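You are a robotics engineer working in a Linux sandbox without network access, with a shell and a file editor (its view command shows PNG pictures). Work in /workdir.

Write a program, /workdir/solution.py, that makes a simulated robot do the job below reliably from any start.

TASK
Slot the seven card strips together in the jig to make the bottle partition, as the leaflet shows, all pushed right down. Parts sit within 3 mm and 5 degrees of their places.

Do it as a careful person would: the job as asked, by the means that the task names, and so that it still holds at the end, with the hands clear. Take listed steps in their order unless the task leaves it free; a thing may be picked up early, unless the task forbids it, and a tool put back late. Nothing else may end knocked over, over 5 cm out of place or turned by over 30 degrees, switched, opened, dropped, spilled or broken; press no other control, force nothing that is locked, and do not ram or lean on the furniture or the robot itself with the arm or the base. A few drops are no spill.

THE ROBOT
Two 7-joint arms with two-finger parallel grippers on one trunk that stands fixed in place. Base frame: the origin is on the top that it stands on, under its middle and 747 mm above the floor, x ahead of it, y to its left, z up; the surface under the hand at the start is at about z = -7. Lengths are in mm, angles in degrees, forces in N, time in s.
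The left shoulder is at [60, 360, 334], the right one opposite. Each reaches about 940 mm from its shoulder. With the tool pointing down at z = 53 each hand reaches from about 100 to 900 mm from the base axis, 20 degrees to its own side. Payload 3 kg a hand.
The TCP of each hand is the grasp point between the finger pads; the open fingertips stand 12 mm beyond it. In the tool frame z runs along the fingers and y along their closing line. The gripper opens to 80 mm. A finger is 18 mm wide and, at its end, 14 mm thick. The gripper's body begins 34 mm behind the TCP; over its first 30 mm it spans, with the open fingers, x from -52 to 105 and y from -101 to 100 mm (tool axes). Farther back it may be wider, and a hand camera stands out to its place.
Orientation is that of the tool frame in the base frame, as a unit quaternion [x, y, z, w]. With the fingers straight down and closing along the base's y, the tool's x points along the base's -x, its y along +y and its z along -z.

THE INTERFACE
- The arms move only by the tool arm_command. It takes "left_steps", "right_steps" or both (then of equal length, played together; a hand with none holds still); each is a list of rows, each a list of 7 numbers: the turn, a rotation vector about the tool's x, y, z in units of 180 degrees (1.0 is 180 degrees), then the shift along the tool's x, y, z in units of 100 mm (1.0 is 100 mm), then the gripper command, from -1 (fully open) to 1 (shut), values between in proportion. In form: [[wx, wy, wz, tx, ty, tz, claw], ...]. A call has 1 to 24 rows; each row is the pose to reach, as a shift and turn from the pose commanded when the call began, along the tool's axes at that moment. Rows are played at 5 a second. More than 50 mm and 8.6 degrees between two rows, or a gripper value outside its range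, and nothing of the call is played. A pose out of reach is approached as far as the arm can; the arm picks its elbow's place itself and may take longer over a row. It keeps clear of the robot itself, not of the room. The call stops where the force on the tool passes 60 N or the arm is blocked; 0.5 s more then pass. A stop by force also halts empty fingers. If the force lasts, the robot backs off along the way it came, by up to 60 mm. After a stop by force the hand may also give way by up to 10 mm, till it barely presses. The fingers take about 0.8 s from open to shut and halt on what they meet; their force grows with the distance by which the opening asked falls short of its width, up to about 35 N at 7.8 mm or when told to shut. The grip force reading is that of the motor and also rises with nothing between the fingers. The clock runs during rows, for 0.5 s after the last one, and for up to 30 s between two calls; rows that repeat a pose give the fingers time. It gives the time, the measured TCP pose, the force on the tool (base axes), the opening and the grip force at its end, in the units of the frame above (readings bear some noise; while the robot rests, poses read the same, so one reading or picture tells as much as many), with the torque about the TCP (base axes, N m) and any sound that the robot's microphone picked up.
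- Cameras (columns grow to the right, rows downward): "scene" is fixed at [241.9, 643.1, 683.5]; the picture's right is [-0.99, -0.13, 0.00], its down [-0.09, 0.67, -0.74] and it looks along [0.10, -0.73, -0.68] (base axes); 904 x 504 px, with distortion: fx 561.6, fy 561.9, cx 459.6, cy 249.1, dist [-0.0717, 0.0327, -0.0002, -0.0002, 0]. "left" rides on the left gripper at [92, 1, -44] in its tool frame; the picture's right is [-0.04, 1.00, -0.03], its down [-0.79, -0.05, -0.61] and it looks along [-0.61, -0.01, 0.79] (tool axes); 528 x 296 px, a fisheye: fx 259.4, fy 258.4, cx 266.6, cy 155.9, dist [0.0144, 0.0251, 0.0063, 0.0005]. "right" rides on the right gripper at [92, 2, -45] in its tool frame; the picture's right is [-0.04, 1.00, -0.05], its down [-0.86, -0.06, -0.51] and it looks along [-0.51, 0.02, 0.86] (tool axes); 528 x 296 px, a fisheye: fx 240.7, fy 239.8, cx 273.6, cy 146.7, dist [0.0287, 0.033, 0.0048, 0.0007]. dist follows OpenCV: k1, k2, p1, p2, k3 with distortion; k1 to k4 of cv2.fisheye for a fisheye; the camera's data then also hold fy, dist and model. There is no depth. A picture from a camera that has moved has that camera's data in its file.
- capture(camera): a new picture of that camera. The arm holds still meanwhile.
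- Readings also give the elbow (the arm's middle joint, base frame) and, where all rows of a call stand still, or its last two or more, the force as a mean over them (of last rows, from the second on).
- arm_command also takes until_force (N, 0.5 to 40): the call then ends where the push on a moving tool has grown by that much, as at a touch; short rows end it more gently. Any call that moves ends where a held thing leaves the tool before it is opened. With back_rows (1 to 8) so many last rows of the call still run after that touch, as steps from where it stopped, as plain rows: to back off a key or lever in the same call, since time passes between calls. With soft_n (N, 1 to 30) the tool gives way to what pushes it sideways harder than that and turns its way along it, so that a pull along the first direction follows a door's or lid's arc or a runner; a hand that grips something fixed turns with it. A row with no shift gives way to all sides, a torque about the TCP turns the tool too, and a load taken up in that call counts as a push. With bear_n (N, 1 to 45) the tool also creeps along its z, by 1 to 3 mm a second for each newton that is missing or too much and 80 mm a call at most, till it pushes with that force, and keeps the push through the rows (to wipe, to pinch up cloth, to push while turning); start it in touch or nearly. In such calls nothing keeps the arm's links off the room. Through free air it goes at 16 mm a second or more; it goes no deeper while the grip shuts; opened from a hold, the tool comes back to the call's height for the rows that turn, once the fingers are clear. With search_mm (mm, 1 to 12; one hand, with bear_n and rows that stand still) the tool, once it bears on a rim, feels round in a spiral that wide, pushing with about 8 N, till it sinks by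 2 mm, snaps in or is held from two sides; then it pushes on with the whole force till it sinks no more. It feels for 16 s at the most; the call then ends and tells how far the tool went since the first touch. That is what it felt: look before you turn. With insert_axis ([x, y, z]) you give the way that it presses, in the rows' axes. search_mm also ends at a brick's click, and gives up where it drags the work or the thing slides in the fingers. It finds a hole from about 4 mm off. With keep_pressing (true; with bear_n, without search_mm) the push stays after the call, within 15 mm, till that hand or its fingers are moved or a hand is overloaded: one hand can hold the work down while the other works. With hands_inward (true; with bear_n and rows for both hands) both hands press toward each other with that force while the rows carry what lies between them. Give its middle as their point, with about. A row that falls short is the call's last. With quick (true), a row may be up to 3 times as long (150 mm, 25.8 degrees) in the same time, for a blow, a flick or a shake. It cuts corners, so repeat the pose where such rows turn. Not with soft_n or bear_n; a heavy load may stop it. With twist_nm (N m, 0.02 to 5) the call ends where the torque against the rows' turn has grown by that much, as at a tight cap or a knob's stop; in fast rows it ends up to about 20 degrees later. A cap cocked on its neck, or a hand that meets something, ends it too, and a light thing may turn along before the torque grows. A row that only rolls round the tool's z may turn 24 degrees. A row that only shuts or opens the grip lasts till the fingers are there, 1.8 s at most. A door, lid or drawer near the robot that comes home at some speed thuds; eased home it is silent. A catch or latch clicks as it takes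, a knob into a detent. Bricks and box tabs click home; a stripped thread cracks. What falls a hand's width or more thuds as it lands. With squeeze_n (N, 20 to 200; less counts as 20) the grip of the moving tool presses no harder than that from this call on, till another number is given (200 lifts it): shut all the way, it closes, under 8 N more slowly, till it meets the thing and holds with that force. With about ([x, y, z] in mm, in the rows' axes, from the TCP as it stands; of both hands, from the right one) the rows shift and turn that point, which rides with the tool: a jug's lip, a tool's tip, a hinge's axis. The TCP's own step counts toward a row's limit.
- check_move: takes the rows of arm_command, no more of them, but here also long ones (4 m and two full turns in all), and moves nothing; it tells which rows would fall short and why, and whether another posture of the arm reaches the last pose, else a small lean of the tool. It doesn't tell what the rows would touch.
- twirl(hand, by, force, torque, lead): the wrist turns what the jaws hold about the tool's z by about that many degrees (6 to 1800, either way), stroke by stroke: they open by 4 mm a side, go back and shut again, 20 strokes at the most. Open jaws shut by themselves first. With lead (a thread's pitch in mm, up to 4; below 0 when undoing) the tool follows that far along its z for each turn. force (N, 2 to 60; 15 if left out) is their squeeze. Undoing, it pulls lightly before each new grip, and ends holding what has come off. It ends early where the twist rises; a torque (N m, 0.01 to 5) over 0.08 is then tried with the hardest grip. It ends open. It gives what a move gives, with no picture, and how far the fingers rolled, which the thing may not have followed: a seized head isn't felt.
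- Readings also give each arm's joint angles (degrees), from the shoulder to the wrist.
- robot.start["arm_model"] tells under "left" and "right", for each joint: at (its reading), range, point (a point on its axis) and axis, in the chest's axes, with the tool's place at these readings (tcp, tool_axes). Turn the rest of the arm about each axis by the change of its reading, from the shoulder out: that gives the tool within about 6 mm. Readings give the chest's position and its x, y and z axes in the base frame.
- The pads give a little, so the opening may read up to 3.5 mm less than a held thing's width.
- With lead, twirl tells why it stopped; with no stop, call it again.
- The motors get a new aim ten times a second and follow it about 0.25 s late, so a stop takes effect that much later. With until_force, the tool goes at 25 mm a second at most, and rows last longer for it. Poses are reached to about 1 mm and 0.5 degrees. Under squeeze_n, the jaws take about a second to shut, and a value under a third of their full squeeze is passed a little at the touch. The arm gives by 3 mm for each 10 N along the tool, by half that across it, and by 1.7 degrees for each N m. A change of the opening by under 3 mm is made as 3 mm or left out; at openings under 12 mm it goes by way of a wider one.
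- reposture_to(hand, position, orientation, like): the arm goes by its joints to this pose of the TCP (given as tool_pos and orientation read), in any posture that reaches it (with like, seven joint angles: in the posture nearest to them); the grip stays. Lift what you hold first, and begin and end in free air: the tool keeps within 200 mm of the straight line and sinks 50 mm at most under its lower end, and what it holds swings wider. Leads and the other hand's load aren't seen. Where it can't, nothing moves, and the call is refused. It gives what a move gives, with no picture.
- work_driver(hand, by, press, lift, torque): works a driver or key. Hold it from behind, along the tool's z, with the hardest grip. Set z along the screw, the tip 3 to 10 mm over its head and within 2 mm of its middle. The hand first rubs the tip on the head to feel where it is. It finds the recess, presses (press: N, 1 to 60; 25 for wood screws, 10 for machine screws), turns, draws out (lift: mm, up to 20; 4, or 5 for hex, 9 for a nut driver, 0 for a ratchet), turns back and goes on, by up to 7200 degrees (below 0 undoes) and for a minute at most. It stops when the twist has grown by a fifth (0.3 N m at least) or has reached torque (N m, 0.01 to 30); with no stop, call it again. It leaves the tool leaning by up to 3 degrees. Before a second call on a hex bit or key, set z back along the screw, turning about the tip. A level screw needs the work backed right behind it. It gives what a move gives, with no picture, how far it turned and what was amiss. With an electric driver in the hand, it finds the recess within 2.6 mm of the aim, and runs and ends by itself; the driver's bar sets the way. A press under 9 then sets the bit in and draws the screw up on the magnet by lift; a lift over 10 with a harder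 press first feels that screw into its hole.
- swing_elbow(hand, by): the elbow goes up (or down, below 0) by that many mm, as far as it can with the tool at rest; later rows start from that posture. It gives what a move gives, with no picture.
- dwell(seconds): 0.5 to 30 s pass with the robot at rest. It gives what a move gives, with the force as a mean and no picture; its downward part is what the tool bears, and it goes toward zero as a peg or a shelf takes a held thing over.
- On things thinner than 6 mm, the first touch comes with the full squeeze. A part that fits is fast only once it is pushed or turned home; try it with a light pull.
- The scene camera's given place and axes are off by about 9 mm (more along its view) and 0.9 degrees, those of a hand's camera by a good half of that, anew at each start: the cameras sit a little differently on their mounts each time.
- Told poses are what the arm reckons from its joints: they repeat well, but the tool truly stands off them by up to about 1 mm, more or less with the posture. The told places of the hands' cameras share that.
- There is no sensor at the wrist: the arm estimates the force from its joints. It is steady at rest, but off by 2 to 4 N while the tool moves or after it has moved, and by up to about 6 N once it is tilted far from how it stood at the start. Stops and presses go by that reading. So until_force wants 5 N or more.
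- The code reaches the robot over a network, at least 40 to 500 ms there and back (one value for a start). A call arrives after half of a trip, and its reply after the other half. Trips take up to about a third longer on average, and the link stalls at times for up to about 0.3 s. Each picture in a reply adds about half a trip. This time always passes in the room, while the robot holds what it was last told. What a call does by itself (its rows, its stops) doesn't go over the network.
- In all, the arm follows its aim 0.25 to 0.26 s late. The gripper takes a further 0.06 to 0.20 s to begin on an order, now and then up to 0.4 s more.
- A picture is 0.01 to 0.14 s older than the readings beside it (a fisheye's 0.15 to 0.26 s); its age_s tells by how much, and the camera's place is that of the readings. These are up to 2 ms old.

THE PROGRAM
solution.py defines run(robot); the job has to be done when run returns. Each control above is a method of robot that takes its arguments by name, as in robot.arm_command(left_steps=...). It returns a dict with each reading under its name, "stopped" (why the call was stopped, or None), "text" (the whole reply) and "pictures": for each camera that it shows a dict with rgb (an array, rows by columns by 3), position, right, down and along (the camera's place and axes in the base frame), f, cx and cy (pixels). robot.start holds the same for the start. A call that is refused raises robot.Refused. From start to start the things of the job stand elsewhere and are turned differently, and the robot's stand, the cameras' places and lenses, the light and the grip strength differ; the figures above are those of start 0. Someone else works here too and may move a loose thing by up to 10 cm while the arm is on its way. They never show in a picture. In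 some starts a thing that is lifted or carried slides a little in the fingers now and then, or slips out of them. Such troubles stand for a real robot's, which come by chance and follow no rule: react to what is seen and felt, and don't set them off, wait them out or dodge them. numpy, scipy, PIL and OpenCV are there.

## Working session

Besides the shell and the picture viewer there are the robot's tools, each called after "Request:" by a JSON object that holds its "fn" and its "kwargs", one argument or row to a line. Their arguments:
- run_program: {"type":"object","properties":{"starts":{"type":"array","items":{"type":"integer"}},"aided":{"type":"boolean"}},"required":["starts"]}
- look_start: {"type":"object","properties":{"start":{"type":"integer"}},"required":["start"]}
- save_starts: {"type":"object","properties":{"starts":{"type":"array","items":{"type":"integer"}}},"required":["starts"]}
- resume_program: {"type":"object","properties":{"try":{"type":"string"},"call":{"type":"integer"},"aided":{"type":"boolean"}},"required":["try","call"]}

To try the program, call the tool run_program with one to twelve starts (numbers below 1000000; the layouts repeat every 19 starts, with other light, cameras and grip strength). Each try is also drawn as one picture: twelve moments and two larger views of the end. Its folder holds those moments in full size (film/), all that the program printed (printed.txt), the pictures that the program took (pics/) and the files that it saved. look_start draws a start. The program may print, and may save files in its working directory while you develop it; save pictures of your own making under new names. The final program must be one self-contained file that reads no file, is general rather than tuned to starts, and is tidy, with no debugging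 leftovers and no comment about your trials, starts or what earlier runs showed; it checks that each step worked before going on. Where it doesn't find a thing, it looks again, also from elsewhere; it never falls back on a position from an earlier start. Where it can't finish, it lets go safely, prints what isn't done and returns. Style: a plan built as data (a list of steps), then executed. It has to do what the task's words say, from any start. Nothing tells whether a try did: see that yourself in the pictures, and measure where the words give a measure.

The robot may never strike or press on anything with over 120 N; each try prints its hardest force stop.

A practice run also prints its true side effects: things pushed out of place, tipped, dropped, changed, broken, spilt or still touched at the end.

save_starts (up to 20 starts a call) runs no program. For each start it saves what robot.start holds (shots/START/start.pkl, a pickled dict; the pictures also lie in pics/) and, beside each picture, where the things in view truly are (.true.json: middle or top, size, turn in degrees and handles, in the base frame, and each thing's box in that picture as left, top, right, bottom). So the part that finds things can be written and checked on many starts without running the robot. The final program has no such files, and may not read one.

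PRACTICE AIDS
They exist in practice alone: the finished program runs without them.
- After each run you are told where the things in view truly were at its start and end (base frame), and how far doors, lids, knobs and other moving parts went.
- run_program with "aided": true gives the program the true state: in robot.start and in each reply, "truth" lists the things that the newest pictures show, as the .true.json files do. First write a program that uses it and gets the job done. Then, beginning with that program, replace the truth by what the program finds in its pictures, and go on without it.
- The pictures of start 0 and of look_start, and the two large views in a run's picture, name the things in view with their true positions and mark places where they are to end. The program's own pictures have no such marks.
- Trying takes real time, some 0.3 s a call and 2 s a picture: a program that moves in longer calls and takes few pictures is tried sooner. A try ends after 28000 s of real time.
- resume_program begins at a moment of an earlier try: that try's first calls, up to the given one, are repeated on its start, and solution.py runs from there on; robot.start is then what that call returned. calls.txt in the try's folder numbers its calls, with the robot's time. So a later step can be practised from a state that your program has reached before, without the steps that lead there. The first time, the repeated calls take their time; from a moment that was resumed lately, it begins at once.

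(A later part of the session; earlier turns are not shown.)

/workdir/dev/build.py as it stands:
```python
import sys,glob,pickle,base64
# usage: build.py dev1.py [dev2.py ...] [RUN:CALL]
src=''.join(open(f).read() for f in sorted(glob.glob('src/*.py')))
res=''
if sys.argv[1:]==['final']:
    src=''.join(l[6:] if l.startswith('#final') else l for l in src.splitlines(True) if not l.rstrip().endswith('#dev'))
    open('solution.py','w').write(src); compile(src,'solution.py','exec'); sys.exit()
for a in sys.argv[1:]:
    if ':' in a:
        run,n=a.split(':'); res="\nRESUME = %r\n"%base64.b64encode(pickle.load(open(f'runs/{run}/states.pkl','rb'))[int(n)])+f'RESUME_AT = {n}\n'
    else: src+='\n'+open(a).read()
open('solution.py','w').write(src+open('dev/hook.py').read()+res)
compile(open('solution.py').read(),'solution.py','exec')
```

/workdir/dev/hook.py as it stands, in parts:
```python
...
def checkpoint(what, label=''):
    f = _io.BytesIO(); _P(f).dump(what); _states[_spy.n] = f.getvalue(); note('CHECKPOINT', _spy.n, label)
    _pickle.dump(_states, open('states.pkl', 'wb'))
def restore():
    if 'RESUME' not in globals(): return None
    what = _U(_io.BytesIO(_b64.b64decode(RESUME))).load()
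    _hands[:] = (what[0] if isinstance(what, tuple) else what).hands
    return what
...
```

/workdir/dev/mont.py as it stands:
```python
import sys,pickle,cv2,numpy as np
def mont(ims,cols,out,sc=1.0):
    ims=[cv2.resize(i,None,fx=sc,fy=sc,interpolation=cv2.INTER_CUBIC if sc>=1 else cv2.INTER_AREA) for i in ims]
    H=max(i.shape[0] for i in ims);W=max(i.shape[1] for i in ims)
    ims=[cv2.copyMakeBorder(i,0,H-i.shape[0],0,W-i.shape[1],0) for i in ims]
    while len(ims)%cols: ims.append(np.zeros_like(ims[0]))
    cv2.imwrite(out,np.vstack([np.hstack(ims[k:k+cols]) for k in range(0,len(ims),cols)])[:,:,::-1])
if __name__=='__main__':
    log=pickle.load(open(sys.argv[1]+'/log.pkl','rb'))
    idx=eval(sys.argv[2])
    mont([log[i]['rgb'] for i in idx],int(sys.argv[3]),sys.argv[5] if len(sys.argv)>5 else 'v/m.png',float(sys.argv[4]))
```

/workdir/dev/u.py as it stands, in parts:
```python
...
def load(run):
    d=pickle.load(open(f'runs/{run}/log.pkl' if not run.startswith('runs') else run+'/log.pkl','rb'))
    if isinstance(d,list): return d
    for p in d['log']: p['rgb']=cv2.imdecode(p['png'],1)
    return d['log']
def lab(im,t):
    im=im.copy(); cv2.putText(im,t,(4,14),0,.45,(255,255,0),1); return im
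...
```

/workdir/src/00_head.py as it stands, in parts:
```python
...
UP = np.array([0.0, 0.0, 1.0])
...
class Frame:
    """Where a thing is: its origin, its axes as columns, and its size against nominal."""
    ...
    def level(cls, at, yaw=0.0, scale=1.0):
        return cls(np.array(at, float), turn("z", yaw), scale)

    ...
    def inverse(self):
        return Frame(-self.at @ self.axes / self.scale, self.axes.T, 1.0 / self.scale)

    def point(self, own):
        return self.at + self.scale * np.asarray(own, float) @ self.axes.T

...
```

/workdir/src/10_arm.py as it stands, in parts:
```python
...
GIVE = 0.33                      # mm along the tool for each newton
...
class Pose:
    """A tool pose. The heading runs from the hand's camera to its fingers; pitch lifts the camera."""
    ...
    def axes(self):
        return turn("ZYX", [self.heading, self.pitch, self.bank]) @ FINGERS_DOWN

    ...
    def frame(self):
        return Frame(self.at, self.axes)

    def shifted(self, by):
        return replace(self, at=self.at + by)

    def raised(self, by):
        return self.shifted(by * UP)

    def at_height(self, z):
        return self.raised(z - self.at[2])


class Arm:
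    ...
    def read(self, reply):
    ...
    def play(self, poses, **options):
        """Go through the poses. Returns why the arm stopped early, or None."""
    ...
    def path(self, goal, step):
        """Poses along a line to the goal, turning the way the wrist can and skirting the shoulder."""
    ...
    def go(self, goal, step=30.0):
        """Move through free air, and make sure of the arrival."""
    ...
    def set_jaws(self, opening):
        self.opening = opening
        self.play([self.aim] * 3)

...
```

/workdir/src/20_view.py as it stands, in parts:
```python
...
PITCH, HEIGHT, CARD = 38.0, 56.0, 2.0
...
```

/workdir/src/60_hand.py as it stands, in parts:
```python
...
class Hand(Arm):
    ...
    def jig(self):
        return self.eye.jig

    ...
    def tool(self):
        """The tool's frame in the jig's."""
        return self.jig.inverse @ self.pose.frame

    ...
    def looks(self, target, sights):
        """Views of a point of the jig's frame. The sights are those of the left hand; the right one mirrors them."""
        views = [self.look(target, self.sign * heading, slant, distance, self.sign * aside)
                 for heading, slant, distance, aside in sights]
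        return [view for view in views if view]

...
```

Request:
{"fn": "resume_program", "kwargs": {
  "try": "030_start17",
  "call": 233,
  "aided": true
}}

```text
start 17: the program ran to its end; ended at 402 s after 35 calls; force stops 0; side effects: part short was dropped, not set down; picture: runs/034_start17/film.png
truly, at the start (base frame, mm): 
truly, at the end (base frame, mm): 
bear [-158.      2.06    1.85] [-1.3  0.6  8.8]
rest [-158.11    2.08    2.93] [-0.3  1.  -1.2]
rest [-146.46    1.66    2.61] [-0.8  0.5  0.3]
bear [-145.69    0.99    2.51] [-5.3 -0.3  0.1]
0 [-145.56    0.42    2.61] [-8.9 -1.2  0.9]
0.5 [-145.56    0.42    2.61] [-9.1 -1.3  0.8]
1.0 [-145.56    0.42    1.97] [-11.4  -1.2   1.1]
1.5 [-145.43    0.51    2.07] [-13.   -3.4   1.1]
8 None [-140.27    1.34   11.05] [ 1.07  0.34 -1.4 ]
20 None [-137.75    1.38   21.86] [ 0.6 -0.7 -0.6]
40 None [-129.15    1.78   34.19] [-0.35  0.36 -0.1 ]
60 None [-115.17    1.54   33.87] [0.11 0.69 0.1 ]
80 None [-96.72   1.91  33.66] [ 0.39  0.55 -1.3 ]
90 None [-87.56   1.67  33.55] [-0.86  0.34 -1.  ]
96 None [-81.77   1.63  34.42] [-0.65 -0.3  -1.9 ]
real 38 cpu 0
```

```bash
cd /workdir && cat dev/u.py; cat > dev/p.py <<'EOF'
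exec(open('dev/lib.py').read())
L=load(sys.argv[1]); a=[int(x) for x in sys.argv[2:4]]; cols=int(sys.argv[4]) if len(sys.argv)>4 else 3
mont([lab((255*(p['rgb']/255)**.7).astype(np.uint8),f"{p['n']} {p['tag']}") for p in L[a[0]:a[1] or None] if p['side']!='scene'],cols,'v/m1.png',float(sys.argv[5]) if len(sys.argv)>5 else 0.8)
EOF
python3 dev/p.py 034_start17 0 0
```

```text
import pickle,cv2,numpy as np,glob,sys
from mont import mont
def load(run):
    d=pickle.load(open(f'runs/{run}/log.pkl' if not run.startswith('runs') else run+'/log.pkl','rb'))
    if isinstance(d,list): return d
    for p in d['log']: p['rgb']=cv2.imdecode(p['png'],1)
    return d['log']
def lab(im,t):
    im=im.copy(); cv2.putText(im,t,(4,14),0,.45,(255,255,0),1); return im
if __name__=='__main__':
    L=load(sys.argv[1]); idx=eval(sys.argv[2])
    mont([lab(L[i]['rgb'],f"{i} {L[i]['tag']}") for i in idx],int(sys.argv[3]),sys.argv[5] if len(sys.argv)>5 else 'v/m1.png',float(sys.argv[4]))
```

View /workdir/v/m1.png

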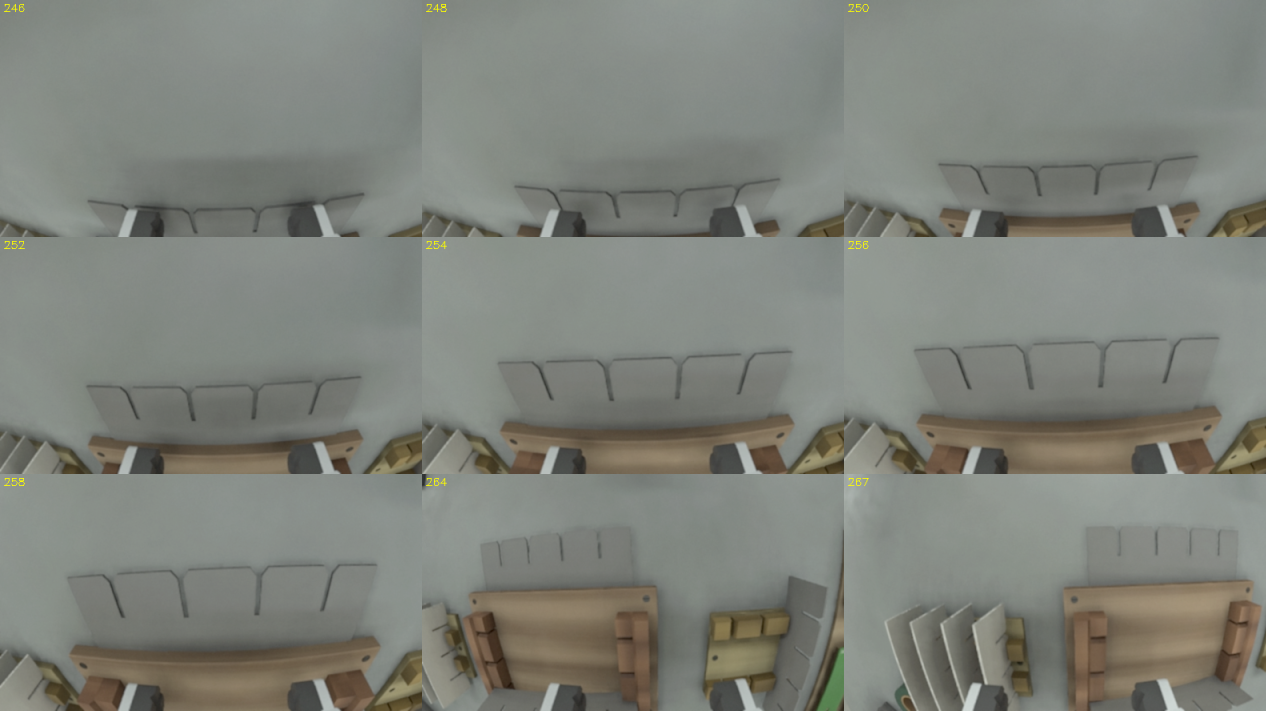

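```bash
cd /workdir && grep CHECK runs/034_start17/trace.txt; cat > dev/x8.py <<'EOF'
def run(robot):
    job,b=restore(); hand=job.busy_hand; J=hand.jig; s=J.scale
    ex=J.axes[:,0]
    hand.play([hand.aim.raised(-1.0)]*2); print('down',hand.tool.at,hand.force)
    hand.play([hand.aim]*8,bear_n=8,insert_axis=[-1,0,0]); print('bear',hand.tool.at,hand.force)
    for dz in (0.7,0.7,0.7,0.7,1,1,2,3,4):
        hand.play([hand.aim.raised(dz*k) for k in (0.33,0.67,1,1)],bear_n=6,insert_axis=[-1,0,0]); robot.capture(camera=hand.side)
        print(dz,hand.tool.at,hand.force)
    hand.go(hand.aim.raised(60),15)
EOF
python3 dev/build.py dev/x8.py 034_start17:239
```

```text
   # CHECKPOINT 239 touch
   # CHECKPOINT 267 stood
```

Request:
{"fn": "resume_program", "kwargs": {
  "try": "034_start17",
  "call": 239,
  "aided": true
}}

```text
start 17: the program ran to its end; ended at 390 s after 22 calls; force stops 0; side effects: part short was dropped, not set down; picture: runs/035_start17/film.png
truly, at the start (base frame, mm): 
truly, at the end (base frame, mm): long strip middle [306.0, 179.0, 27.0], turned 9.0 degrees; long strip middle [244.0, -64.0, -5.0], turned -81.0 degrees; long strip middle [376.0, -42.0, 40.0], turned -81.0 degrees; short strip middle [368.0, -207.0, 27.0], turned 9.0 degrees; short strip middle [372.0, -236.0, 27.0], turned 9.0 degrees; short strip middle [377.0, -267.0, 27.0], turned 9.0 degrees; short strip middle [382.0, -298.0, 27.0], turned 9.0 degrees; leaflet middle [527.0, 567.0, 132.0], turned -81.0 degrees; purple swatch middle [197.0, 279.0, 13.0], turned -95.0 degrees; leaflet middle [617.0, -22.0, 132.0], turned -82.0 degrees; orange swatch middle [343.0, 451.0, 13.0], turned -87.0 degrees; green swatch middle [371.0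, 300.0, 13.0], turned -81.0 degrees; blue swatch middle [338.0, 370.0, 13.0], turned -83.0 degrees; title cover middle [140.0, 594.0, 14.0], turned -81.0 degrees; red swatch middle [195.0, 426.0, 13.0], turned -81.0 degrees; cream swatch middle [186.0, 348.0, 13.0], turned -81.0 degrees
down [-146.26    1.52    2.61] [-0.9  0.6  0.4]
bear [-145.32    1.26    1.86] [-7.7 -2.2  1.7]
0.7 [-145.49    0.85    2.72] [-5.3  0.3  0.1]
0.7 [-145.51    0.75    2.94] [-5.6  0.  -0.8]
0.7 [-143.38    1.72    4.56] [ 0.6 -0.6 -0.1]
0.7 [-135.25    1.21    5.32] [-0.3 -0.2 -1.4]
1 [-128.25    1.85    5.97] [ 0.4 -1.  -1.2]
1 [-122.3     2.11    7.16] [ 0.9  0.2 -2.3]
2 [-114.54    1.33    8.89] [ 0.4 -0.4 -0.3]
3 [-105.66    2.11   12.68] [ 0.8 -1.9 -1.8]
4 [-98.08   0.92  17.33] [ 0.4  0.3 -2.5]

END l0,231,22/0 l-100,1,-10/90 l34,2,35/7 s0,-160,22/6 s0,-189,22/0 s0,-220,22/0 s0,-252,22/0
real 21 cpu 0
```

```bash
cd /workdir && python3 - <<'EOF'
exec(open('dev/lib.py').read())
L=load('035_start17')
mont([lab((255*(p['rgb'][215:,100:470]/255)**.7).astype(np.uint8),f"{p['n']}") for p in L[:4]],1,'v/m1.png',3)
EOF
```

```text
(no output)
```

View /workdir/v/m1.png

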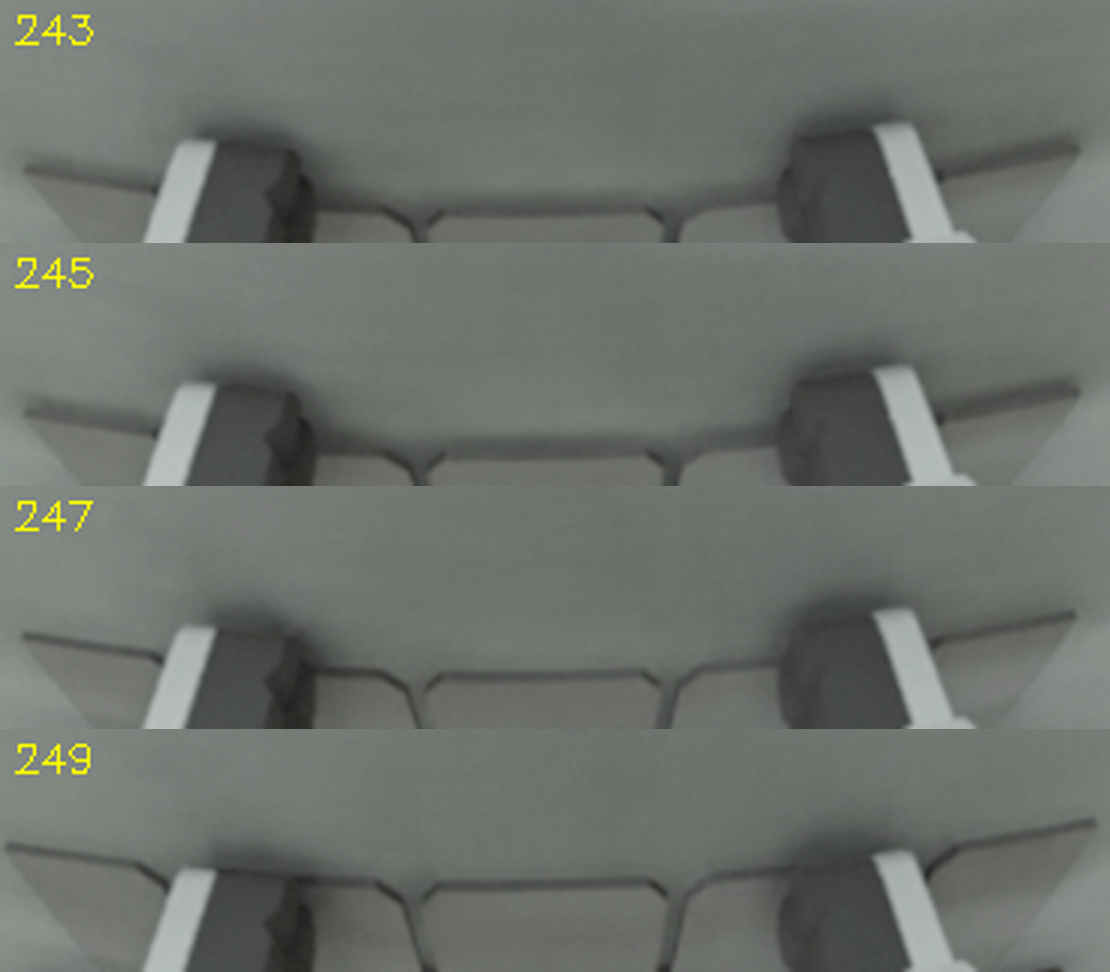

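```bash
cd /workdir && cat > dev/x8.py <<'EOF'
def run(robot):
    job,b=restore(); hand=job.busy_hand; J=hand.jig; s=J.scale
    ex=J.axes[:,0]; R=HEIGHT*s
    toe=np.array([-9.0,0,12]); foot=b.frame.point(toe)+ex*R-0.3*UP
    def pose(t,r,pitch):
        t=np.radians(t); p=Pose(np.zeros(3),J.yaw,pitch)
        return p.shifted(foot-ex*r*np.cos(t)+UP*r*np.sin(t)-p.axes@toe)
    for pre,p0,rate in ((1.0,0,1.5),(1.0,-2,1.5),(2.0,-1,2.5),(1.0,3,2.5)):
        hand.go(pose(0,R+8,p0).raised(15),10); hand.go(pose(-0.3,R+8,p0),5); print('at',hand.tool.at,hand.force)
        P=[pose(-0.3,R+k,p0) for k in (6,4,2,0,-pre)]+[pose(t,R-pre,max(p0-rate*t,-15)) for t in (1,3,5,8,11,15,20)]
        r=hand.play(P); robot.capture(camera=hand.side); print(pre,p0,rate,r,hand.tool.at,hand.force)
        hand.go(hand.aim.shifted(-ex*12),3)
    hand.go(hand.aim.raised(60),15)
EOF
python3 dev/build.py dev/x8.py 034_start17:239
```

```text
(no output)
```

Request:
{"fn": "resume_program", "kwargs": {
  "try": "034_start17",
  "call": 239
}}

```text
start 17: the program ran to its end; ended at 405 s after 22 calls; force stops 0; side effects: part short was dropped, not set down; picture: runs/036_start17/film.png
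truly, at the start (base frame, mm): 
truly, at the end (base frame, mm): 
at [-153.41    1.99    1.96] [0.7 0.2 0.8]
1.0 0 1.5 None [-144.      1.28   17.97] [ 1.5 -0.6 -1.8]
at [-154.35    1.6     2.18] [ 1.1 -1.3 -0.4]
1.0 -2 1.5 None [-144.08    1.51   17.32] [ 1.   1.5 -1.6]
at [-154.69    1.54    1.96] [ 0.2 -1.   2.6]
2.0 -1 2.5 None [-142.7     1.18   16.89] [-0.1  0.3 -2.6]
at [-153.39    2.1     2.18] [-1.9  0.2  2.7]
1.0 3 2.5 None [-144.15    1.74   17.32] [ 1.5  0.6 -1.2]
real 19 cpu 0
```

```bash
cd /workdir && python3 - <<'EOF'
exec(open('dev/lib.py').read())
L=load('036_start17')
mont([lab((255*(p['rgb'][175:,60:500]/255)**.7).astype(np.uint8),f"{p['n']}") for p in L[:4]],2,'v/m1.png',1.5)
EOF
```

```text
(no output)
```

View /workdir/v/m1.png

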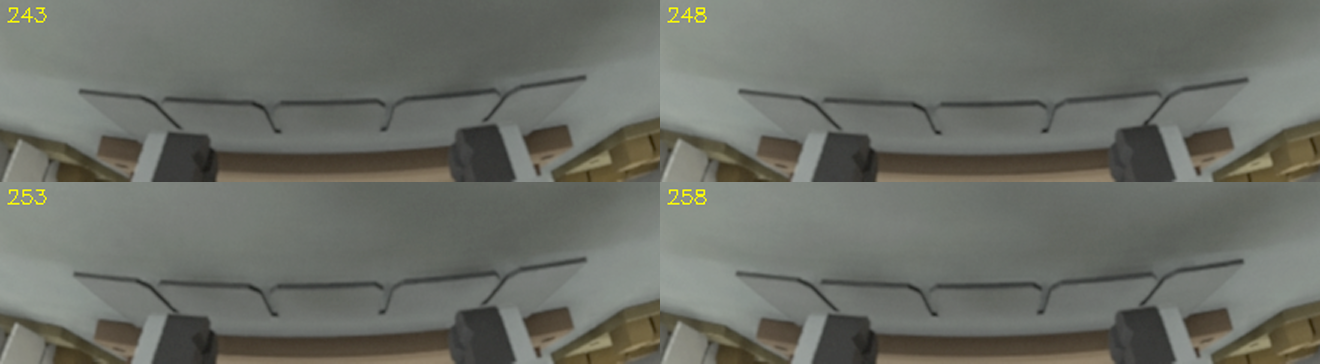

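```bash
cd /workdir && cat > dev/x9.py <<'EOF'
def run(robot):
    job,b=restore(); hand=job.busy_hand; J=Frame.level(hand.jig.at,hand.jig.yaw); s=hand.jig.scale
    ex=J.axes[:,0]; W=-79.6*s
    hand.go(hand.aim.raised(40),10)
    def here(): return J.inverse.point(hand.pose.at)
    for name,head,gap,off,axis in (('side',0,62,-9,[-1,0,0]),('outer',90,20,-24,[0,-1,0])):
        hand.opening=gap
        P=lambda x,z,y=0: Pose(J.point([W+off+x,y,12+z]),J.yaw+head)
        hand.go(P(12,20)); hand.go(P(12,2),5); hand.play([hand.aim]*6,bear_n=6); z0=here()[2]-12; print(name,'top',z0)
        hand.aim=hand.aim.at_height(hand.pose.at[2]-GIVE*hand.force[2]); hand.go(P(12,8)); hand.go(P(-6,8))
        for d in (8,5,3,2,1.4,0.8):
            hand.go(P(-5,z0-d),3); hand.go(P(-4,z0-d),3)
            hand.play([hand.aim]*10,bear_n=8,insert_axis=axis); q=here(); print(' depth %.2f x %.2f'%(z0+12-q[2],q[0]-W-off),hand.force@J.axes,end='')
            if d in (8,2):
                hand.play([hand.aim.shifted(J.axes[:,1]*k) for k in (1,2,3,4,5,6)]); print(' slid',hand.force@J.axes,end='')
            print(); hand.aim=replace(hand.aim,at=hand.pose.at+ex)
        hand.go(P(-6,z0),3); hand.go(P(-6,30),10)
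EOF
python3 dev/build.py dev/x9.py 034_start17:239
```

```text
(no output)
```

Request:
{"fn": "resume_program", "kwargs": {
  "try": "034_start17",
  "call": 239
}}

```text
start 17: the program ran to its end; ended at 466 s after 58 calls; force stops 0; side effects: part short was dropped, not set down; picture: runs/037_start17/film.png
truly, at the start (base frame, mm): 
truly, at the end (base frame, mm): long strip middle [306.0, 179.0, 27.0], turned 9.0 degrees; long strip middle [243.0, -64.0, -5.0], turned -81.0 degrees; long strip middle [376.0, -42.0, 40.0], turned -81.0 degrees; leaflet middle [527.0, 567.0, 132.0], turned -81.0 degrees; purple swatch middle [197.0, 279.0, 13.0], turned -95.0 degrees; orange swatch middle [343.0, 451.0, 13.0], turned -87.0 degrees; leaflet middle [617.0, -22.0, 132.0], turned -82.0 degrees; green swatch middle [371.0, 300.0, 13.0], turned -81.0 degrees; blue swatch middle [338.0, 370.0, 13.0], turned -83.0 degrees; title cover middle [140.0, 594.0, 14.0], turned -81.0 degrees; cream swatch middle [186.0, 348.0, 13.0], turned -81.0 degrees; red swatch middle [195.0, 426.0, 13.0], turned -81.0 degrees
side top 0.8488580559882166
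 depth 7.70 x -0.28 [-7.92  1.76  0.8 ] slid [ -8.12 -10.36   2.8 ]
 depth 5.60 x -0.23 [-8.34  2.33 -2.6 ]
 depth 2.00 x -0.25 [-7.83  1.04  1.5 ]
 depth 2.10 x -0.23 [-6.74  0.26  2.8 ] slid [-6.45 -4.95  1.4 ]
 depth 1.40 x -0.27 [-7.7   0.61  1.7 ]
 depth 0.60 x -0.17 [-8.19  2.61  2.4 ]
outer top 0.6488580559882138
 depth 7.90 x -0.44 [-7.65 -1.02  1.8 ] slid [-6.27 -7.62  1.3 ]
 depth 5.00 x -0.56 [-8.29  0.7   0.4 ]
 depth 2.70 x -0.61 [-7.86  0.23  1.5 ]
 depth 1.50 x -0.52 [-8.18  1.39 -0.2 ] slid [-5.   -7.31  0.2 ]
 depth 1.50 x -0.44 [-7.91 -0.07  1.8 ]
 depth 0.70 x -0.39 [-10.22   0.7    3.4 ]
real 43 cpu 0
```

```bash
cd /workdir && cat > dev/x8.py <<'EOF'
def run(robot):
    job,b=restore(); hand=job.busy_hand; J=hand.jig; s=J.scale
    ex=J.axes[:,0]; R=HEIGHT*s
    toe=np.array([-9.0,0,12]); foot=b.frame.point(toe)+ex*R-0.3*UP
    def pose(t,r,pitch=0):
        t=np.radians(t); p=Pose(np.zeros(3),J.yaw,pitch)
        return p.shifted(foot-ex*r*np.cos(t)+UP*r*np.sin(t)-p.axes@toe)
    for pre,ts in ((1.0,(1,2,3)),(1.0,(2,4,6)),(1.0,(3,6,10)),(0.3,(2,4,6)),(2.0,(2,4,6))):
        hand.go(pose(0,R+8).raised(10),10); hand.go(pose(-1.2,R+8),5); print('at',hand.tool.at,hand.force)
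        P=[pose(-1.2,R+k) for k in (6,4,2,0,-pre,-pre)]+[pose(t,R-pre) for t in ts]
        r=hand.play(P); print(pre,ts,r,hand.tool.at,hand.force,robot.last['right_torque']); robot.capture(camera=hand.side)
        hand.play([hand.aim]*2); print('   ',hand.tool.at,hand.force)
        hand.go(hand.aim.shifted(-ex*12),3)
    hand.go(hand.aim.raised(60),15)
EOF
python3 dev/build.py dev/x8.py 034_start17:239
```

```text
(no output)
```

Request:
{"fn": "resume_program", "kwargs": {
  "try": "034_start17",
  "call": 239
}}

```text
start 17: the program ran to its end; ended at 412 s after 32 calls; force stops 1, the hardest at 60 N; side effects: part short was dropped, not set down; picture: runs/038_start17/film.png
truly, at the start (base frame, mm): 
truly, at the end (base frame, mm): long strip middle [306.0, 179.0, 27.0], turned 9.0 degrees; long strip middle [244.0, -66.0, -5.0], turned -81.0 degrees; long strip middle [376.0, -42.0, 40.0], turned -81.0 degrees; short strip middle [368.0, -207.0, 27.0], turned 9.0 degrees; short strip middle [372.0, -236.0, 27.0], turned 9.0 degrees; short strip middle [377.0, -267.0, 27.0], turned 9.0 degrees; short strip middle [382.0, -298.0, 27.0], turned 9.0 degrees; leaflet middle [527.0, 567.0, 132.0], turned -81.0 degrees; purple swatch middle [197.0, 279.0, 13.0], turned -95.0 degrees; orange swatch middle [343.0, 451.0, 13.0], turned -87.0 degrees; blue swatch middle [338.0, 370.0, 13.0], turned -83.0 degrees; leaflet middle [617.0, -22.0, 132.0], turned -82.0 degrees; green swatch middle [371.0, 300.0, 13.0], turned -81.0 degrees; title cover middle [140.0, 594.0, 14.0], turned -81.0 degrees; red swatch middle [195.0, 426.0, 13.0], turned -81.0 degrees; cream swatch middle [186.0, 348.0, 13.0], turned -81.0 degrees
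at [-153.62    1.37    1.85] [2.2 1.  0.3]
1.0 (1, 2, 3) None [-145.47    0.96    4.78] [-1.6 -0.5 -1.6] [-0.18, 0.1, -0.01]
    [-145.47    0.96    4.67] [-1.5 -0.5 -1.5]
at [-153.93    2.19    1.64] [-1.5 -1.9 11.4]
1.0 (2, 4, 6) None [-145.32    1.26    6.18] [-4.2 -1.2 -1.6] [-0.11, 0.13, -0.02]
    [-145.32    1.26    6.18] [-4.4 -1.3 -1.4]
at [-154.33    1.7     1.75] [-1.5 -1.8  8.1]
1.0 (3, 6, 10) stopped in row 3 (right hand): the force on the tool passed its limit at 60 N (the readings are from after the stop); the commanded pose is now the measured one [-151.33    1.34    1.64] [-0.3  0.5  0.9] [-0.26, -0.23, 0.3]
    [-151.77    1.3     1.75] [-0.9 -0.2 -0.4]
at [-153.93    2.19    1.85] [-0.4  0.6  7.7]
0.3 (2, 4, 6) None [-144.63    2.14    7.91] [ 1.5 -0.1 -1. ] [-0.14, 0.08, 0.08]
    [-144.75    2.05    7.7 ] [ 1.6  0.  -0.8]
at [-154.15    1.45    1.64] [-0.1 -1.2  2.5]
2.0 (2, 4, 6) None [-145.29    0.71    5.97] [-8.9  0.2 -1.5] [-0.28, -0.03, -0.18]
    [-145.31    0.61    5.97] [-8.8  0.3 -1.3]
real 31 cpu 0
```

```bash
cd /workdir && cat > dev/x8.py <<'EOF'
def run(robot):
    job,b=restore(); hand=job.busy_hand; J=hand.jig; s=J.scale
    ex=J.axes[:,0]; R=HEIGHT*s
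    toe=np.array([-9.0,0,12]); foot=b.frame.point(toe)+ex*R-0.3*UP
    def pose(t,r,pitch=0):
        t=np.radians(t); p=Pose(np.zeros(3),J.yaw,pitch)
        return p.shifted(foot-ex*r*np.cos(t)+UP*r*np.sin(t)-p.axes@toe)
    pre=1.5
    hand.opening=0.0
    hand.go(pose(0,R+1.5).raised(6),10); hand.set_jaws(0.0); hand.go(pose(-1.2,R+1.5),2); print('at',hand.tool.at,hand.force)
    P=[pose(-0.5,R),pose(0,R-pre),pose(0,R-pre)]
    for ts in ((2,4,7,10),(15,20,25),(30,35,40,45),(50,55,60,65),(70,75,80,85),(88,91,94,96)):
        r=hand.play(P+[pose(t,R-pre) for t in ts]); P=[]; print(pre,ts,r,hand.tool.at,hand.force)
    robot.capture(camera=hand.side)
    hand.go(hand.aim.raised(6),1.5)
    hand.go(hand.aim.raised(60),15)
    hand.looks([-80,0,16],[(0, 12, 165, -95), (0, 12, 165, 95)])
    checkpoint(job,'stood')
EOF
python3 dev/build.py dev/x8.py 034_start17:239
```

```text
(no output)
```

Request:
{"fn": "resume_program", "kwargs": {
  "try": "034_start17",
  "call": 239
}}

```text
start 17: the program ran to its end; ended at 393 s after 19 calls; force stops 0; side effects: part short was dropped, not set down; picture: runs/039_start17/film.png
truly, at the start (base frame, mm): 
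truly, at the end (base frame, mm): 
at [-146.46    1.66    1.96] [ 0.3  0.4 -1.5]
1.5 (2, 4, 7, 10) None [-143.26    1.81   11.27] [ 0.3 -0.7 -1.5]
1.5 (15, 20, 25) None [-139.32    1.85   24.57] [-0.9 -0.4 -0.7]
1.5 (30, 35, 40, 45) None [-127.59    1.97   40.14] [ 0.2  0.3 -1. ]
1.5 (50, 55, 60, 65) None [-112.85    1.72   51.17] [-0.8  0.8 -1.8]
1.5 (70, 75, 80, 85) None [-93.98   1.26  55.83] [-1.4 -0.9 -1.2]
1.5 (88, 91, 94, 96) None [-83.25   1.97  56.59] [ 0.6  0.4 -0.1]
real 14 cpu 0
```

```bash
cd /workdir && cat > dev/x8.py <<'EOF'
def run(robot):
    job,b=restore(); hand=job.busy_hand; J=hand.jig; s=J.scale
    ex=J.axes[:,0]; R=HEIGHT*s
    toe=np.array([-9.0,0,12]); foot=b.frame.point(toe)+ex*R-0.3*UP
    def pose(t,r,pitch=0):
        t=np.radians(t); p=Pose(np.zeros(3),J.yaw,pitch)
        return p.shifted(foot-ex*r*np.cos(t)+UP*r*np.sin(t)-p.axes@toe)
    for gap,pre,pitch in ((0,2,0),(62,2,0),(0,2,-1.5)):
        hand.go(pose(0,R+1.5).raised(6),10); hand.set_jaws(gap); hand.go(pose(-2,R+1.5,pitch),2); print('at',gap,pre,pitch,hand.tool.at,hand.force)
        P=[pose(-1,R,pitch),pose(-0.5,R-pre,pitch),pose(0,R-pre,pitch)]
        for t in (0,3,6,9,12,16,20,25,30):
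            r=hand.play(P+[pose(t,R-pre,pitch)]); P=[]; print('  ',t,r or '',hand.tool.at[[0,2]],hand.force[[0,2]])
            if hand.force[0]>-1: break
        robot.capture(camera=hand.side)
        hand.go(hand.aim.shifted(-ex*12),3)
    hand.go(hand.aim.raised(60),15)
EOF
python3 dev/build.py dev/x8.py 034_start17:239
```

```text
(no output)
```

Request:
{"fn": "resume_program", "kwargs": {
  "try": "034_start17",
  "call": 239
}}

```text
start 17: the program ran to its end; ended at 403 s after 28 calls; force stops 0; side effects: part short was dropped, not set down; picture: runs/040_start17/film.png
truly, at the start (base frame, mm): 
truly, at the end (base frame, mm): long strip middle [306.0, 179.0, 27.0], turned 9.0 degrees; long strip middle [244.0, -64.0, -5.0], turned -81.0 degrees; long strip middle [376.0, -42.0, 40.0], turned -81.0 degrees; short strip middle [368.0, -207.0, 27.0], turned 9.0 degrees; short strip middle [372.0, -236.0, 27.0], turned 9.0 degrees; short strip middle [377.0, -267.0, 27.0], turned 9.0 degrees; short strip middle [382.0, -298.0, 27.0], turned 9.0 degrees; leaflet middle [527.0, 567.0, 132.0], turned -81.0 degrees; purple swatch middle [197.0, 279.0, 13.0], turned -95.0 degrees; orange swatch middle [343.0, 451.0, 13.0], turned -87.0 degrees; blue swatch middle [338.0, 370.0, 13.0], turned -83.0 degrees; leaflet middle [617.0, -22.0, 132.0], turned -82.0 degrees; green swatch middle [371.0, 300.0, 13.0], turned -81.0 degrees; title cover middle [140.0, 594.0, 14.0], turned -81.0 degrees; red swatch middle [195.0, 426.0, 13.0], turned -81.0 degrees; cream swatch middle [186.0, 348.0, 13.0], turned -81.0 degrees
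at 0 2 0 [-146.89    2.39    1.86] [1.3 1.6 4.3]
   0  [-145.39    1.86] [-3.9  0.9]
   3  [-145.51    4.56] [-4.5 -1.5]
   6  [-145.48    6.94] [-6.3 -0.2]
   9  [-142.88   10.62] [ 0.6 -3.1]
at 62 2 0 [-146.73    2.03    1.75] [ 0.4 -0.6  5.7]
   0  [-145.39    1.64] [-5.5  2.1]
   3  [-145.5     4.34] [-8.3 -1.2]
   6  [-145.57    6.94] [-5.6 -0.2]
   9  [-142.07   10.29] [ 0.9 -2.7]
at 0 2 -1.5 [-147.1     1.76    1.86] [ 1.1 -1.3  6.9]
   0  [-145.8     2.07] [-5.2  2.3]
   3  [-145.73    3.37] [-5.4 -0.7]
   6  [-143.38    6.83] [ 1.3 -0.7]
real 30 cpu 0
```

```bash
cd /workdir && cat > dev/x8.py <<'EOF'
def run(robot):
    job,b=restore(); hand=job.busy_hand; J=hand.jig; s=J.scale
    ex=J.axes[:,0]; R=HEIGHT*s
    toe=np.array([-9.0,0,12]); foot=b.frame.point(toe)+ex*R-0.3*UP
    def pose(t,r,pitch=0):
        t=np.radians(t); p=Pose(np.zeros(3),J.yaw,pitch)
        return p.shifted(foot-ex*r*np.cos(t)+UP*r*np.sin(t)-p.axes@toe)
    for gap,pre,pitch in ((62,2,2),(62,2,12)):
        hand.go(pose(0,R+1.5).raised(6),10); hand.set_jaws(gap); hand.go(pose(-2,R+1.5,pitch),2); print('at',gap,pre,pitch,hand.tool.at,hand.force)
        P=[pose(-1,R,pitch),pose(-0.5,R-pre,pitch),pose(0,R-pre,pitch)]
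        for t in (0,2,4,6,8,10,12,16,20,25,30):
            r=hand.play(P+[pose(t,R-pre,pitch)]); P=[]; print('  ',t,r or '',hand.tool.point(toe)[[0,2]],hand.force[[0,2]])
            robot.tag=str(t); robot.capture(camera=hand.side)
            if hand.force[0]>-1: break
        hand.go(hand.aim.shifted(-ex*12),3)
    hand.go(hand.aim.raised(60),15)
EOF
python3 dev/build.py dev/x8.py 034_start17:239
```

```text
(no output)
```

Request:
{"fn": "resume_program", "kwargs": {
  "try": "034_start17",
  "call": 239
}}

```text
start 17: the program ran to its end; ended at 401 s after 40 calls; force stops 0; side effects: part short was dropped, not set down; picture: runs/041_start17/film.png
truly, at the start (base frame, mm): 
truly, at the end (base frame, mm): long strip middle [306.0, 179.0, 27.0], turned 9.0 degrees; long strip middle [243.0, -65.0, -5.0], turned -81.0 degrees; long strip middle [376.0, -42.0, 40.0], turned -81.0 degrees; short strip middle [368.0, -207.0, 27.0], turned 9.0 degrees; short strip middle [372.0, -236.0, 27.0], turned 9.0 degrees; short strip middle [377.0, -267.0, 27.0], turned 9.0 degrees; short strip middle [382.0, -298.0, 27.0], turned 9.0 degrees; leaflet middle [527.0, 567.0, 132.0], turned -81.0 degrees; purple swatch middle [197.0, 279.0, 13.0], turned -95.0 degrees; orange swatch middle [343.0, 451.0, 13.0], turned -87.0 degrees; blue swatch middle [338.0, 370.0, 13.0], turned -83.0 degrees; leaflet middle [617.0, -22.0, 132.0], turned -82.0 degrees; green swatch middle [371.0, 300.0, 13.0], turned -81.0 degrees; title cover middle [140.0, 594.0, 14.0], turned -81.0 degrees; red swatch middle [195.0, 426.0, 13.0], turned -81.0 degrees; cream swatch middle [186.0, 348.0, 13.0], turned -81.0 degrees
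at 62 2 2 [-146.76    1.82    1.96] [-0.5 -0.4  0.1]
   0  [-135.74  -11.44] [-4.9  1.1]
   2  [-135.97   -9.62] [-5.7 -1.2]
   4  [-135.74   -8.31] [-6.1 -2.1]
   6  [-135.78   -6.36] [-4.1 -1.9]
   8  [-135.47   -4.32] [-5.6 -1.5]
   10  [-131.93   -2.12] [ 1.5 -1. ]
at 62 2 12 [-143.79    1.9     3.37] [-0.2  0.1  2.2]
   0  [-136.17  -11.25] [-7.   5.6]
   2  [-135.97  -10.83] [-6.1 -0.2]
   4  [-135.72   -8.56] [-5.4 -0.1]
   6  [-135.68   -7.15] [-7.2 -0.1]
   8  [-135.56   -4.88] [-3.4 -0.3]
   10  [-135.13   -3.15] [-5.9 -1. ]
   12  [-135.18   -1.32] [-9.3 -0.6]
   16  [-134.39    2.58] [-7.2  0.6]
   20  [-130.41    7.06] [-0.8 -0.7]
real 35 cpu 0
```

```bash
cd /workdir && python3 - <<'EOF'
exec(open('dev/lib.py').read())
L=[p for p in load('041_start17') if p['side']!='scene']
mont([lab(cv2.resize((255*(p['rgb'][250:296,250:400]/255)**.7).astype(np.uint8),None,fx=2.7,fy=2.7,interpolation=cv2.INTER_CUBIC),f"{p['tag']}") for p in L],3,'v/m1.png',1)
EOF
```

```text
(no output)
```

View /workdir/v/m1.png

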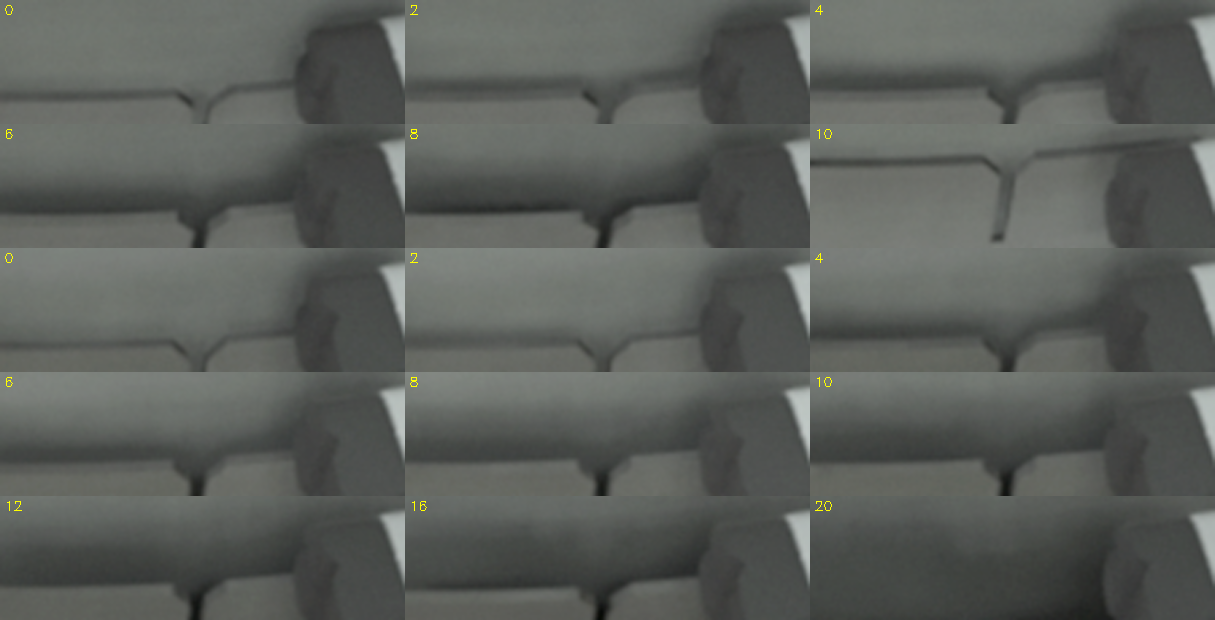

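```bash
cd /workdir && cat > dev/x8.py <<'EOF'
def run(robot):
    job,b=restore(); hand=job.busy_hand; J=hand.jig; s=J.scale
    ex=J.axes[:,0]; R=HEIGHT*s
    toe=np.array([-9.0,0,12]); foot=b.frame.point(toe)+ex*R-0.3*UP
    def pose(t,r,pitch=0):
        t=np.radians(t); p=Pose(np.zeros(3),J.yaw,pitch)
        return p.shifted(foot-ex*r*np.cos(t)+UP*r*np.sin(t)-p.axes@toe)
    for gap,pre,p0,p1 in ((62,2,12,12),(62,2,20,0),(62,2,26,0),(0,2,12,12),(0,2,20,0),(0,2,26,0),(0,2,20,20),(0,1.2,20,10),(0,2,20,10)):
        r0=R+1.9*np.tan(np.radians(p0))
        hand.opening=gap; hand.go(pose(0,r0+1.5,p0).raised(6),10); hand.go(pose(-2,r0+1.5,p0),2)
        hand.play([pose(-1.5,r0,p0),pose(-1.5,r0-pre,p0),pose(-1,r0-pre,p0)]); print(gap,pre,p0,p1,hand.force[[0,2]],end=' ')
        for ts in ((0,3,6,10),(13,16,20),(23,26,30),(33,36,40)):
            r=hand.play([pose(t,np.interp(t,[0,15],[r0,R])-pre,np.interp(t,[5,30],[p0,p1])) for t in ts]); print(r or '',hand.force[[0,2]],end='')
        print()
        robot.tag=f'{gap} {pre} {p0} {p1}'; robot.capture(camera=hand.side)
        hand.go(hand.aim.shifted(-ex*25),3)
    hand.go(hand.aim.raised(60),15)
EOF
python3 dev/build.py dev/x8.py 034_start17:239
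```

```text
(no output)
```

Request:
{"fn": "resume_program", "kwargs": {
  "try": "034_start17",
  "call": 239
}}

```text
start 17: the program ran to its end; ended at 401 s after 23 calls; force stops 0; side effects: part long is still touched; part short was dropped, not set down; picture: runs/042_start17/film.png
truly, at the start (base frame, mm): 
truly, at the end (base frame, mm): 
62 2 12 12 [-5.3  2. ]  [-4.  -0.4] [ 0.1 -2.3] [ 0.5 -2. ] [-0.2 -1.9]
62 2 20 0 [-6.7  5.9]  [-6.4 -0.5] [ 1.1 -2.2] [ 0.9 -0.8] [-0.2 -2.8]
Traceback (most recent call last):
  File "solution.py", line 1303, in run
    _run(spy)
    ~~~~^^^^^
  File "solution.py", line 1236, in run
    hand.opening=gap; hand.go(pose(0,r0+1.5,p0).raised(6),10); hand.go(pose(-2,r0+1.5,p0),2)
                                                               ~~~~~~~^^^^^^^^^^^^^^^^^^^^^^
  File "solution.py", line 239, in go
    raise Trouble(f"the {self.side} arm does not reach {goal.at.round()}")
<run_path>.Trouble: the right arm does not reach [213. -68.   7.]

real 26 cpu 0
```

```bash
cd /workdir && python3 dev/p.py $(ls runs | tail -1) 0 0 3 0.6
```

```text
(no output)
```

View /workdir/v/m1.png

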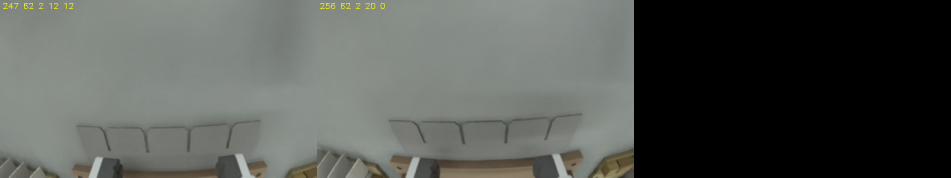

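```bash
cd /workdir && python3 dev/p.py 041_start17 13 0 2 1.2; ls runs/041_start17/film; tail -12 runs/041_start17/calls.txt | cut -c1-200
```

```text
00_367s.png
01_367s.png
02_386s.png
03_386s.png
04_386s.png
05_386s.png
06_401s.png
07_401s.png
08_401s.png
09_401s.png
10_401s.png
11_401s.png
268 392.5 s capture
269 393.4 s arm_command
270 393.6 s capture
271 394.5 s arm_command
272 394.7 s capture
273 395.6 s arm_command
274 395.8 s capture
275 396.7 s arm_command
276 396.9 s capture
277 398.8 s arm_command
278 400.7 s arm_command
279 400.8 s capture
```

View /workdir/v/m1.png

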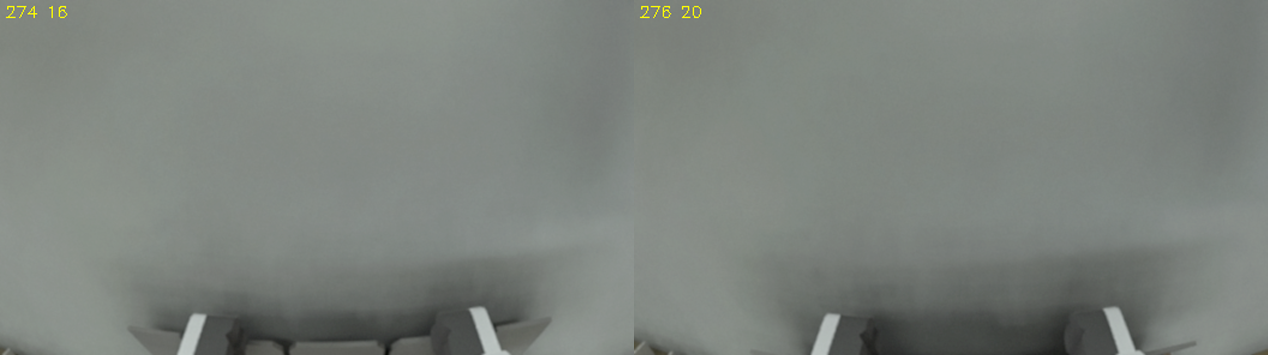

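```bash
cd /workdir && cat > dev/x8.py <<'EOF'
def run(robot):
    job,b=restore(); hand=job.busy_hand; J=hand.jig; s=J.scale
    ex=J.axes[:,0]; R=HEIGHT*s
    toe=np.array([-9.0,0,12]); foot=b.frame.point(toe)+ex*R-0.3*UP
    def pose(t,r,pitch=0):
        t=np.radians(t); p=Pose(np.zeros(3),J.yaw,pitch)
        return p.shifted(foot-ex*r*np.cos(t)+UP*r*np.sin(t)-p.axes@toe)
    for gap,pre,p0,t1,how in ((62,2,12,12,'a'),(62,2,12,12,'b'),(62,2,12,12,'c'),(62,2,20,20,'a'),(62,2,20,20,'c'),(62,2,20,20,'d'),(0,2,12,12,'a'),(0,2,12,12,'b'),(0,2,12,12,'c'),(0,2,20,20,'a'),(0,2,20,20,'c'),(0,2,20,20,'d')):
        r0=R+1.9*np.tan(np.radians(p0))
        hand.opening=gap; hand.go(pose(0,r0+14,p0).raised(6),10); hand.go(pose(0.3,r0+14,p0),3); hand.play(hand.path(pose(0.3,r0,p0),2)); hand.play([pose(0,r0+1.5,p0),pose(-2,r0+1.5,p0)])
        hand.play([pose(-1.5,r0,p0),pose(-1.5,r0-pre,p0),pose(-1,r0-pre,p0)]); print(gap,pre,p0,how,hand.force[[0,2]],end=' ')
        hand.play([pose(t,np.interp(t,[0,t1],[r0,R])-pre,p0) for t in np.linspace(0,t1,6)]); print(hand.force[[0,2]],end='')
        q=lambda dx,dz,dp: pose(t1,R-pre,p0-dp).shifted(ex*dx+UP*dz)
        P={'a':[q(0,0,4),q(3,0,10),q(10,0,12)],
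           'b':[q(0.3*k,0,1.5*k) for k in range(1,9)]+[q(10,0,12)],
           'c':[q(-1,0,0)]+[q(-1,0,1.5*k) for k in range(1,9)]+[q(10,0,12)],
           'd':[q(0,-0.8*k,1.5*k) for k in range(1,12)]+[q(10,-9,16)]}[how]
        r=hand.play(P); print(r or '',hand.force[[0,2]])
        robot.tag=f'{gap} {pre} {p0} {how}'; robot.capture(camera=hand.side)
        hand.go(hand.aim.shifted(-ex*25),3)
    hand.go(hand.aim.raised(60),15)
EOF
python3 dev/build.py dev/x8.py 034_start17:239
```

```text
(no output)
```

Request:
{"fn": "resume_program", "kwargs": {
  "try": "034_start17",
  "call": 239
}}

```text
start 17: the program ran to its end; ended at 396 s after 19 calls; force stops 1, the hardest at 60 N; side effects: the hand isn't clear of part long; part short was dropped, not set down; picture: runs/043_start17/film.png
truly, at the start (base frame, mm): 
truly, at the end (base frame, mm): 
62 2 12 a [-6.6  4.5] [-8.  -1.1] [ 0.9 -0.3]
62 2 12 b [-7.2  3.9] [-8.9 -0.3] [-34.6   8. ]
Traceback (most recent call last):
  File "solution.py", line 1307, in run
    _run(spy)
    ~~~~^^^^^
  File "solution.py", line 1246, in run
    hand.go(hand.aim.shifted(-ex*25),3)
    ~~~~~~~^^^^^^^^^^^^^^^^^^^^^^^^^^^^
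  File "solution.py", line 236, in go
    raise Trouble(f"the {self.side} arm was stopped: {stopped.split('): ')[-1]}")
<run_path>.Trouble: the right arm was stopped: the force on the tool passed its limit at 60 N (the readings are from after the stop); the commanded pose is now the measured one

real 26 cpu 0
```

```bash
cd /workdir && python3 dev/p.py $(ls runs | tail -1) 0 0 3 0.6
```

```text
(no output)
```

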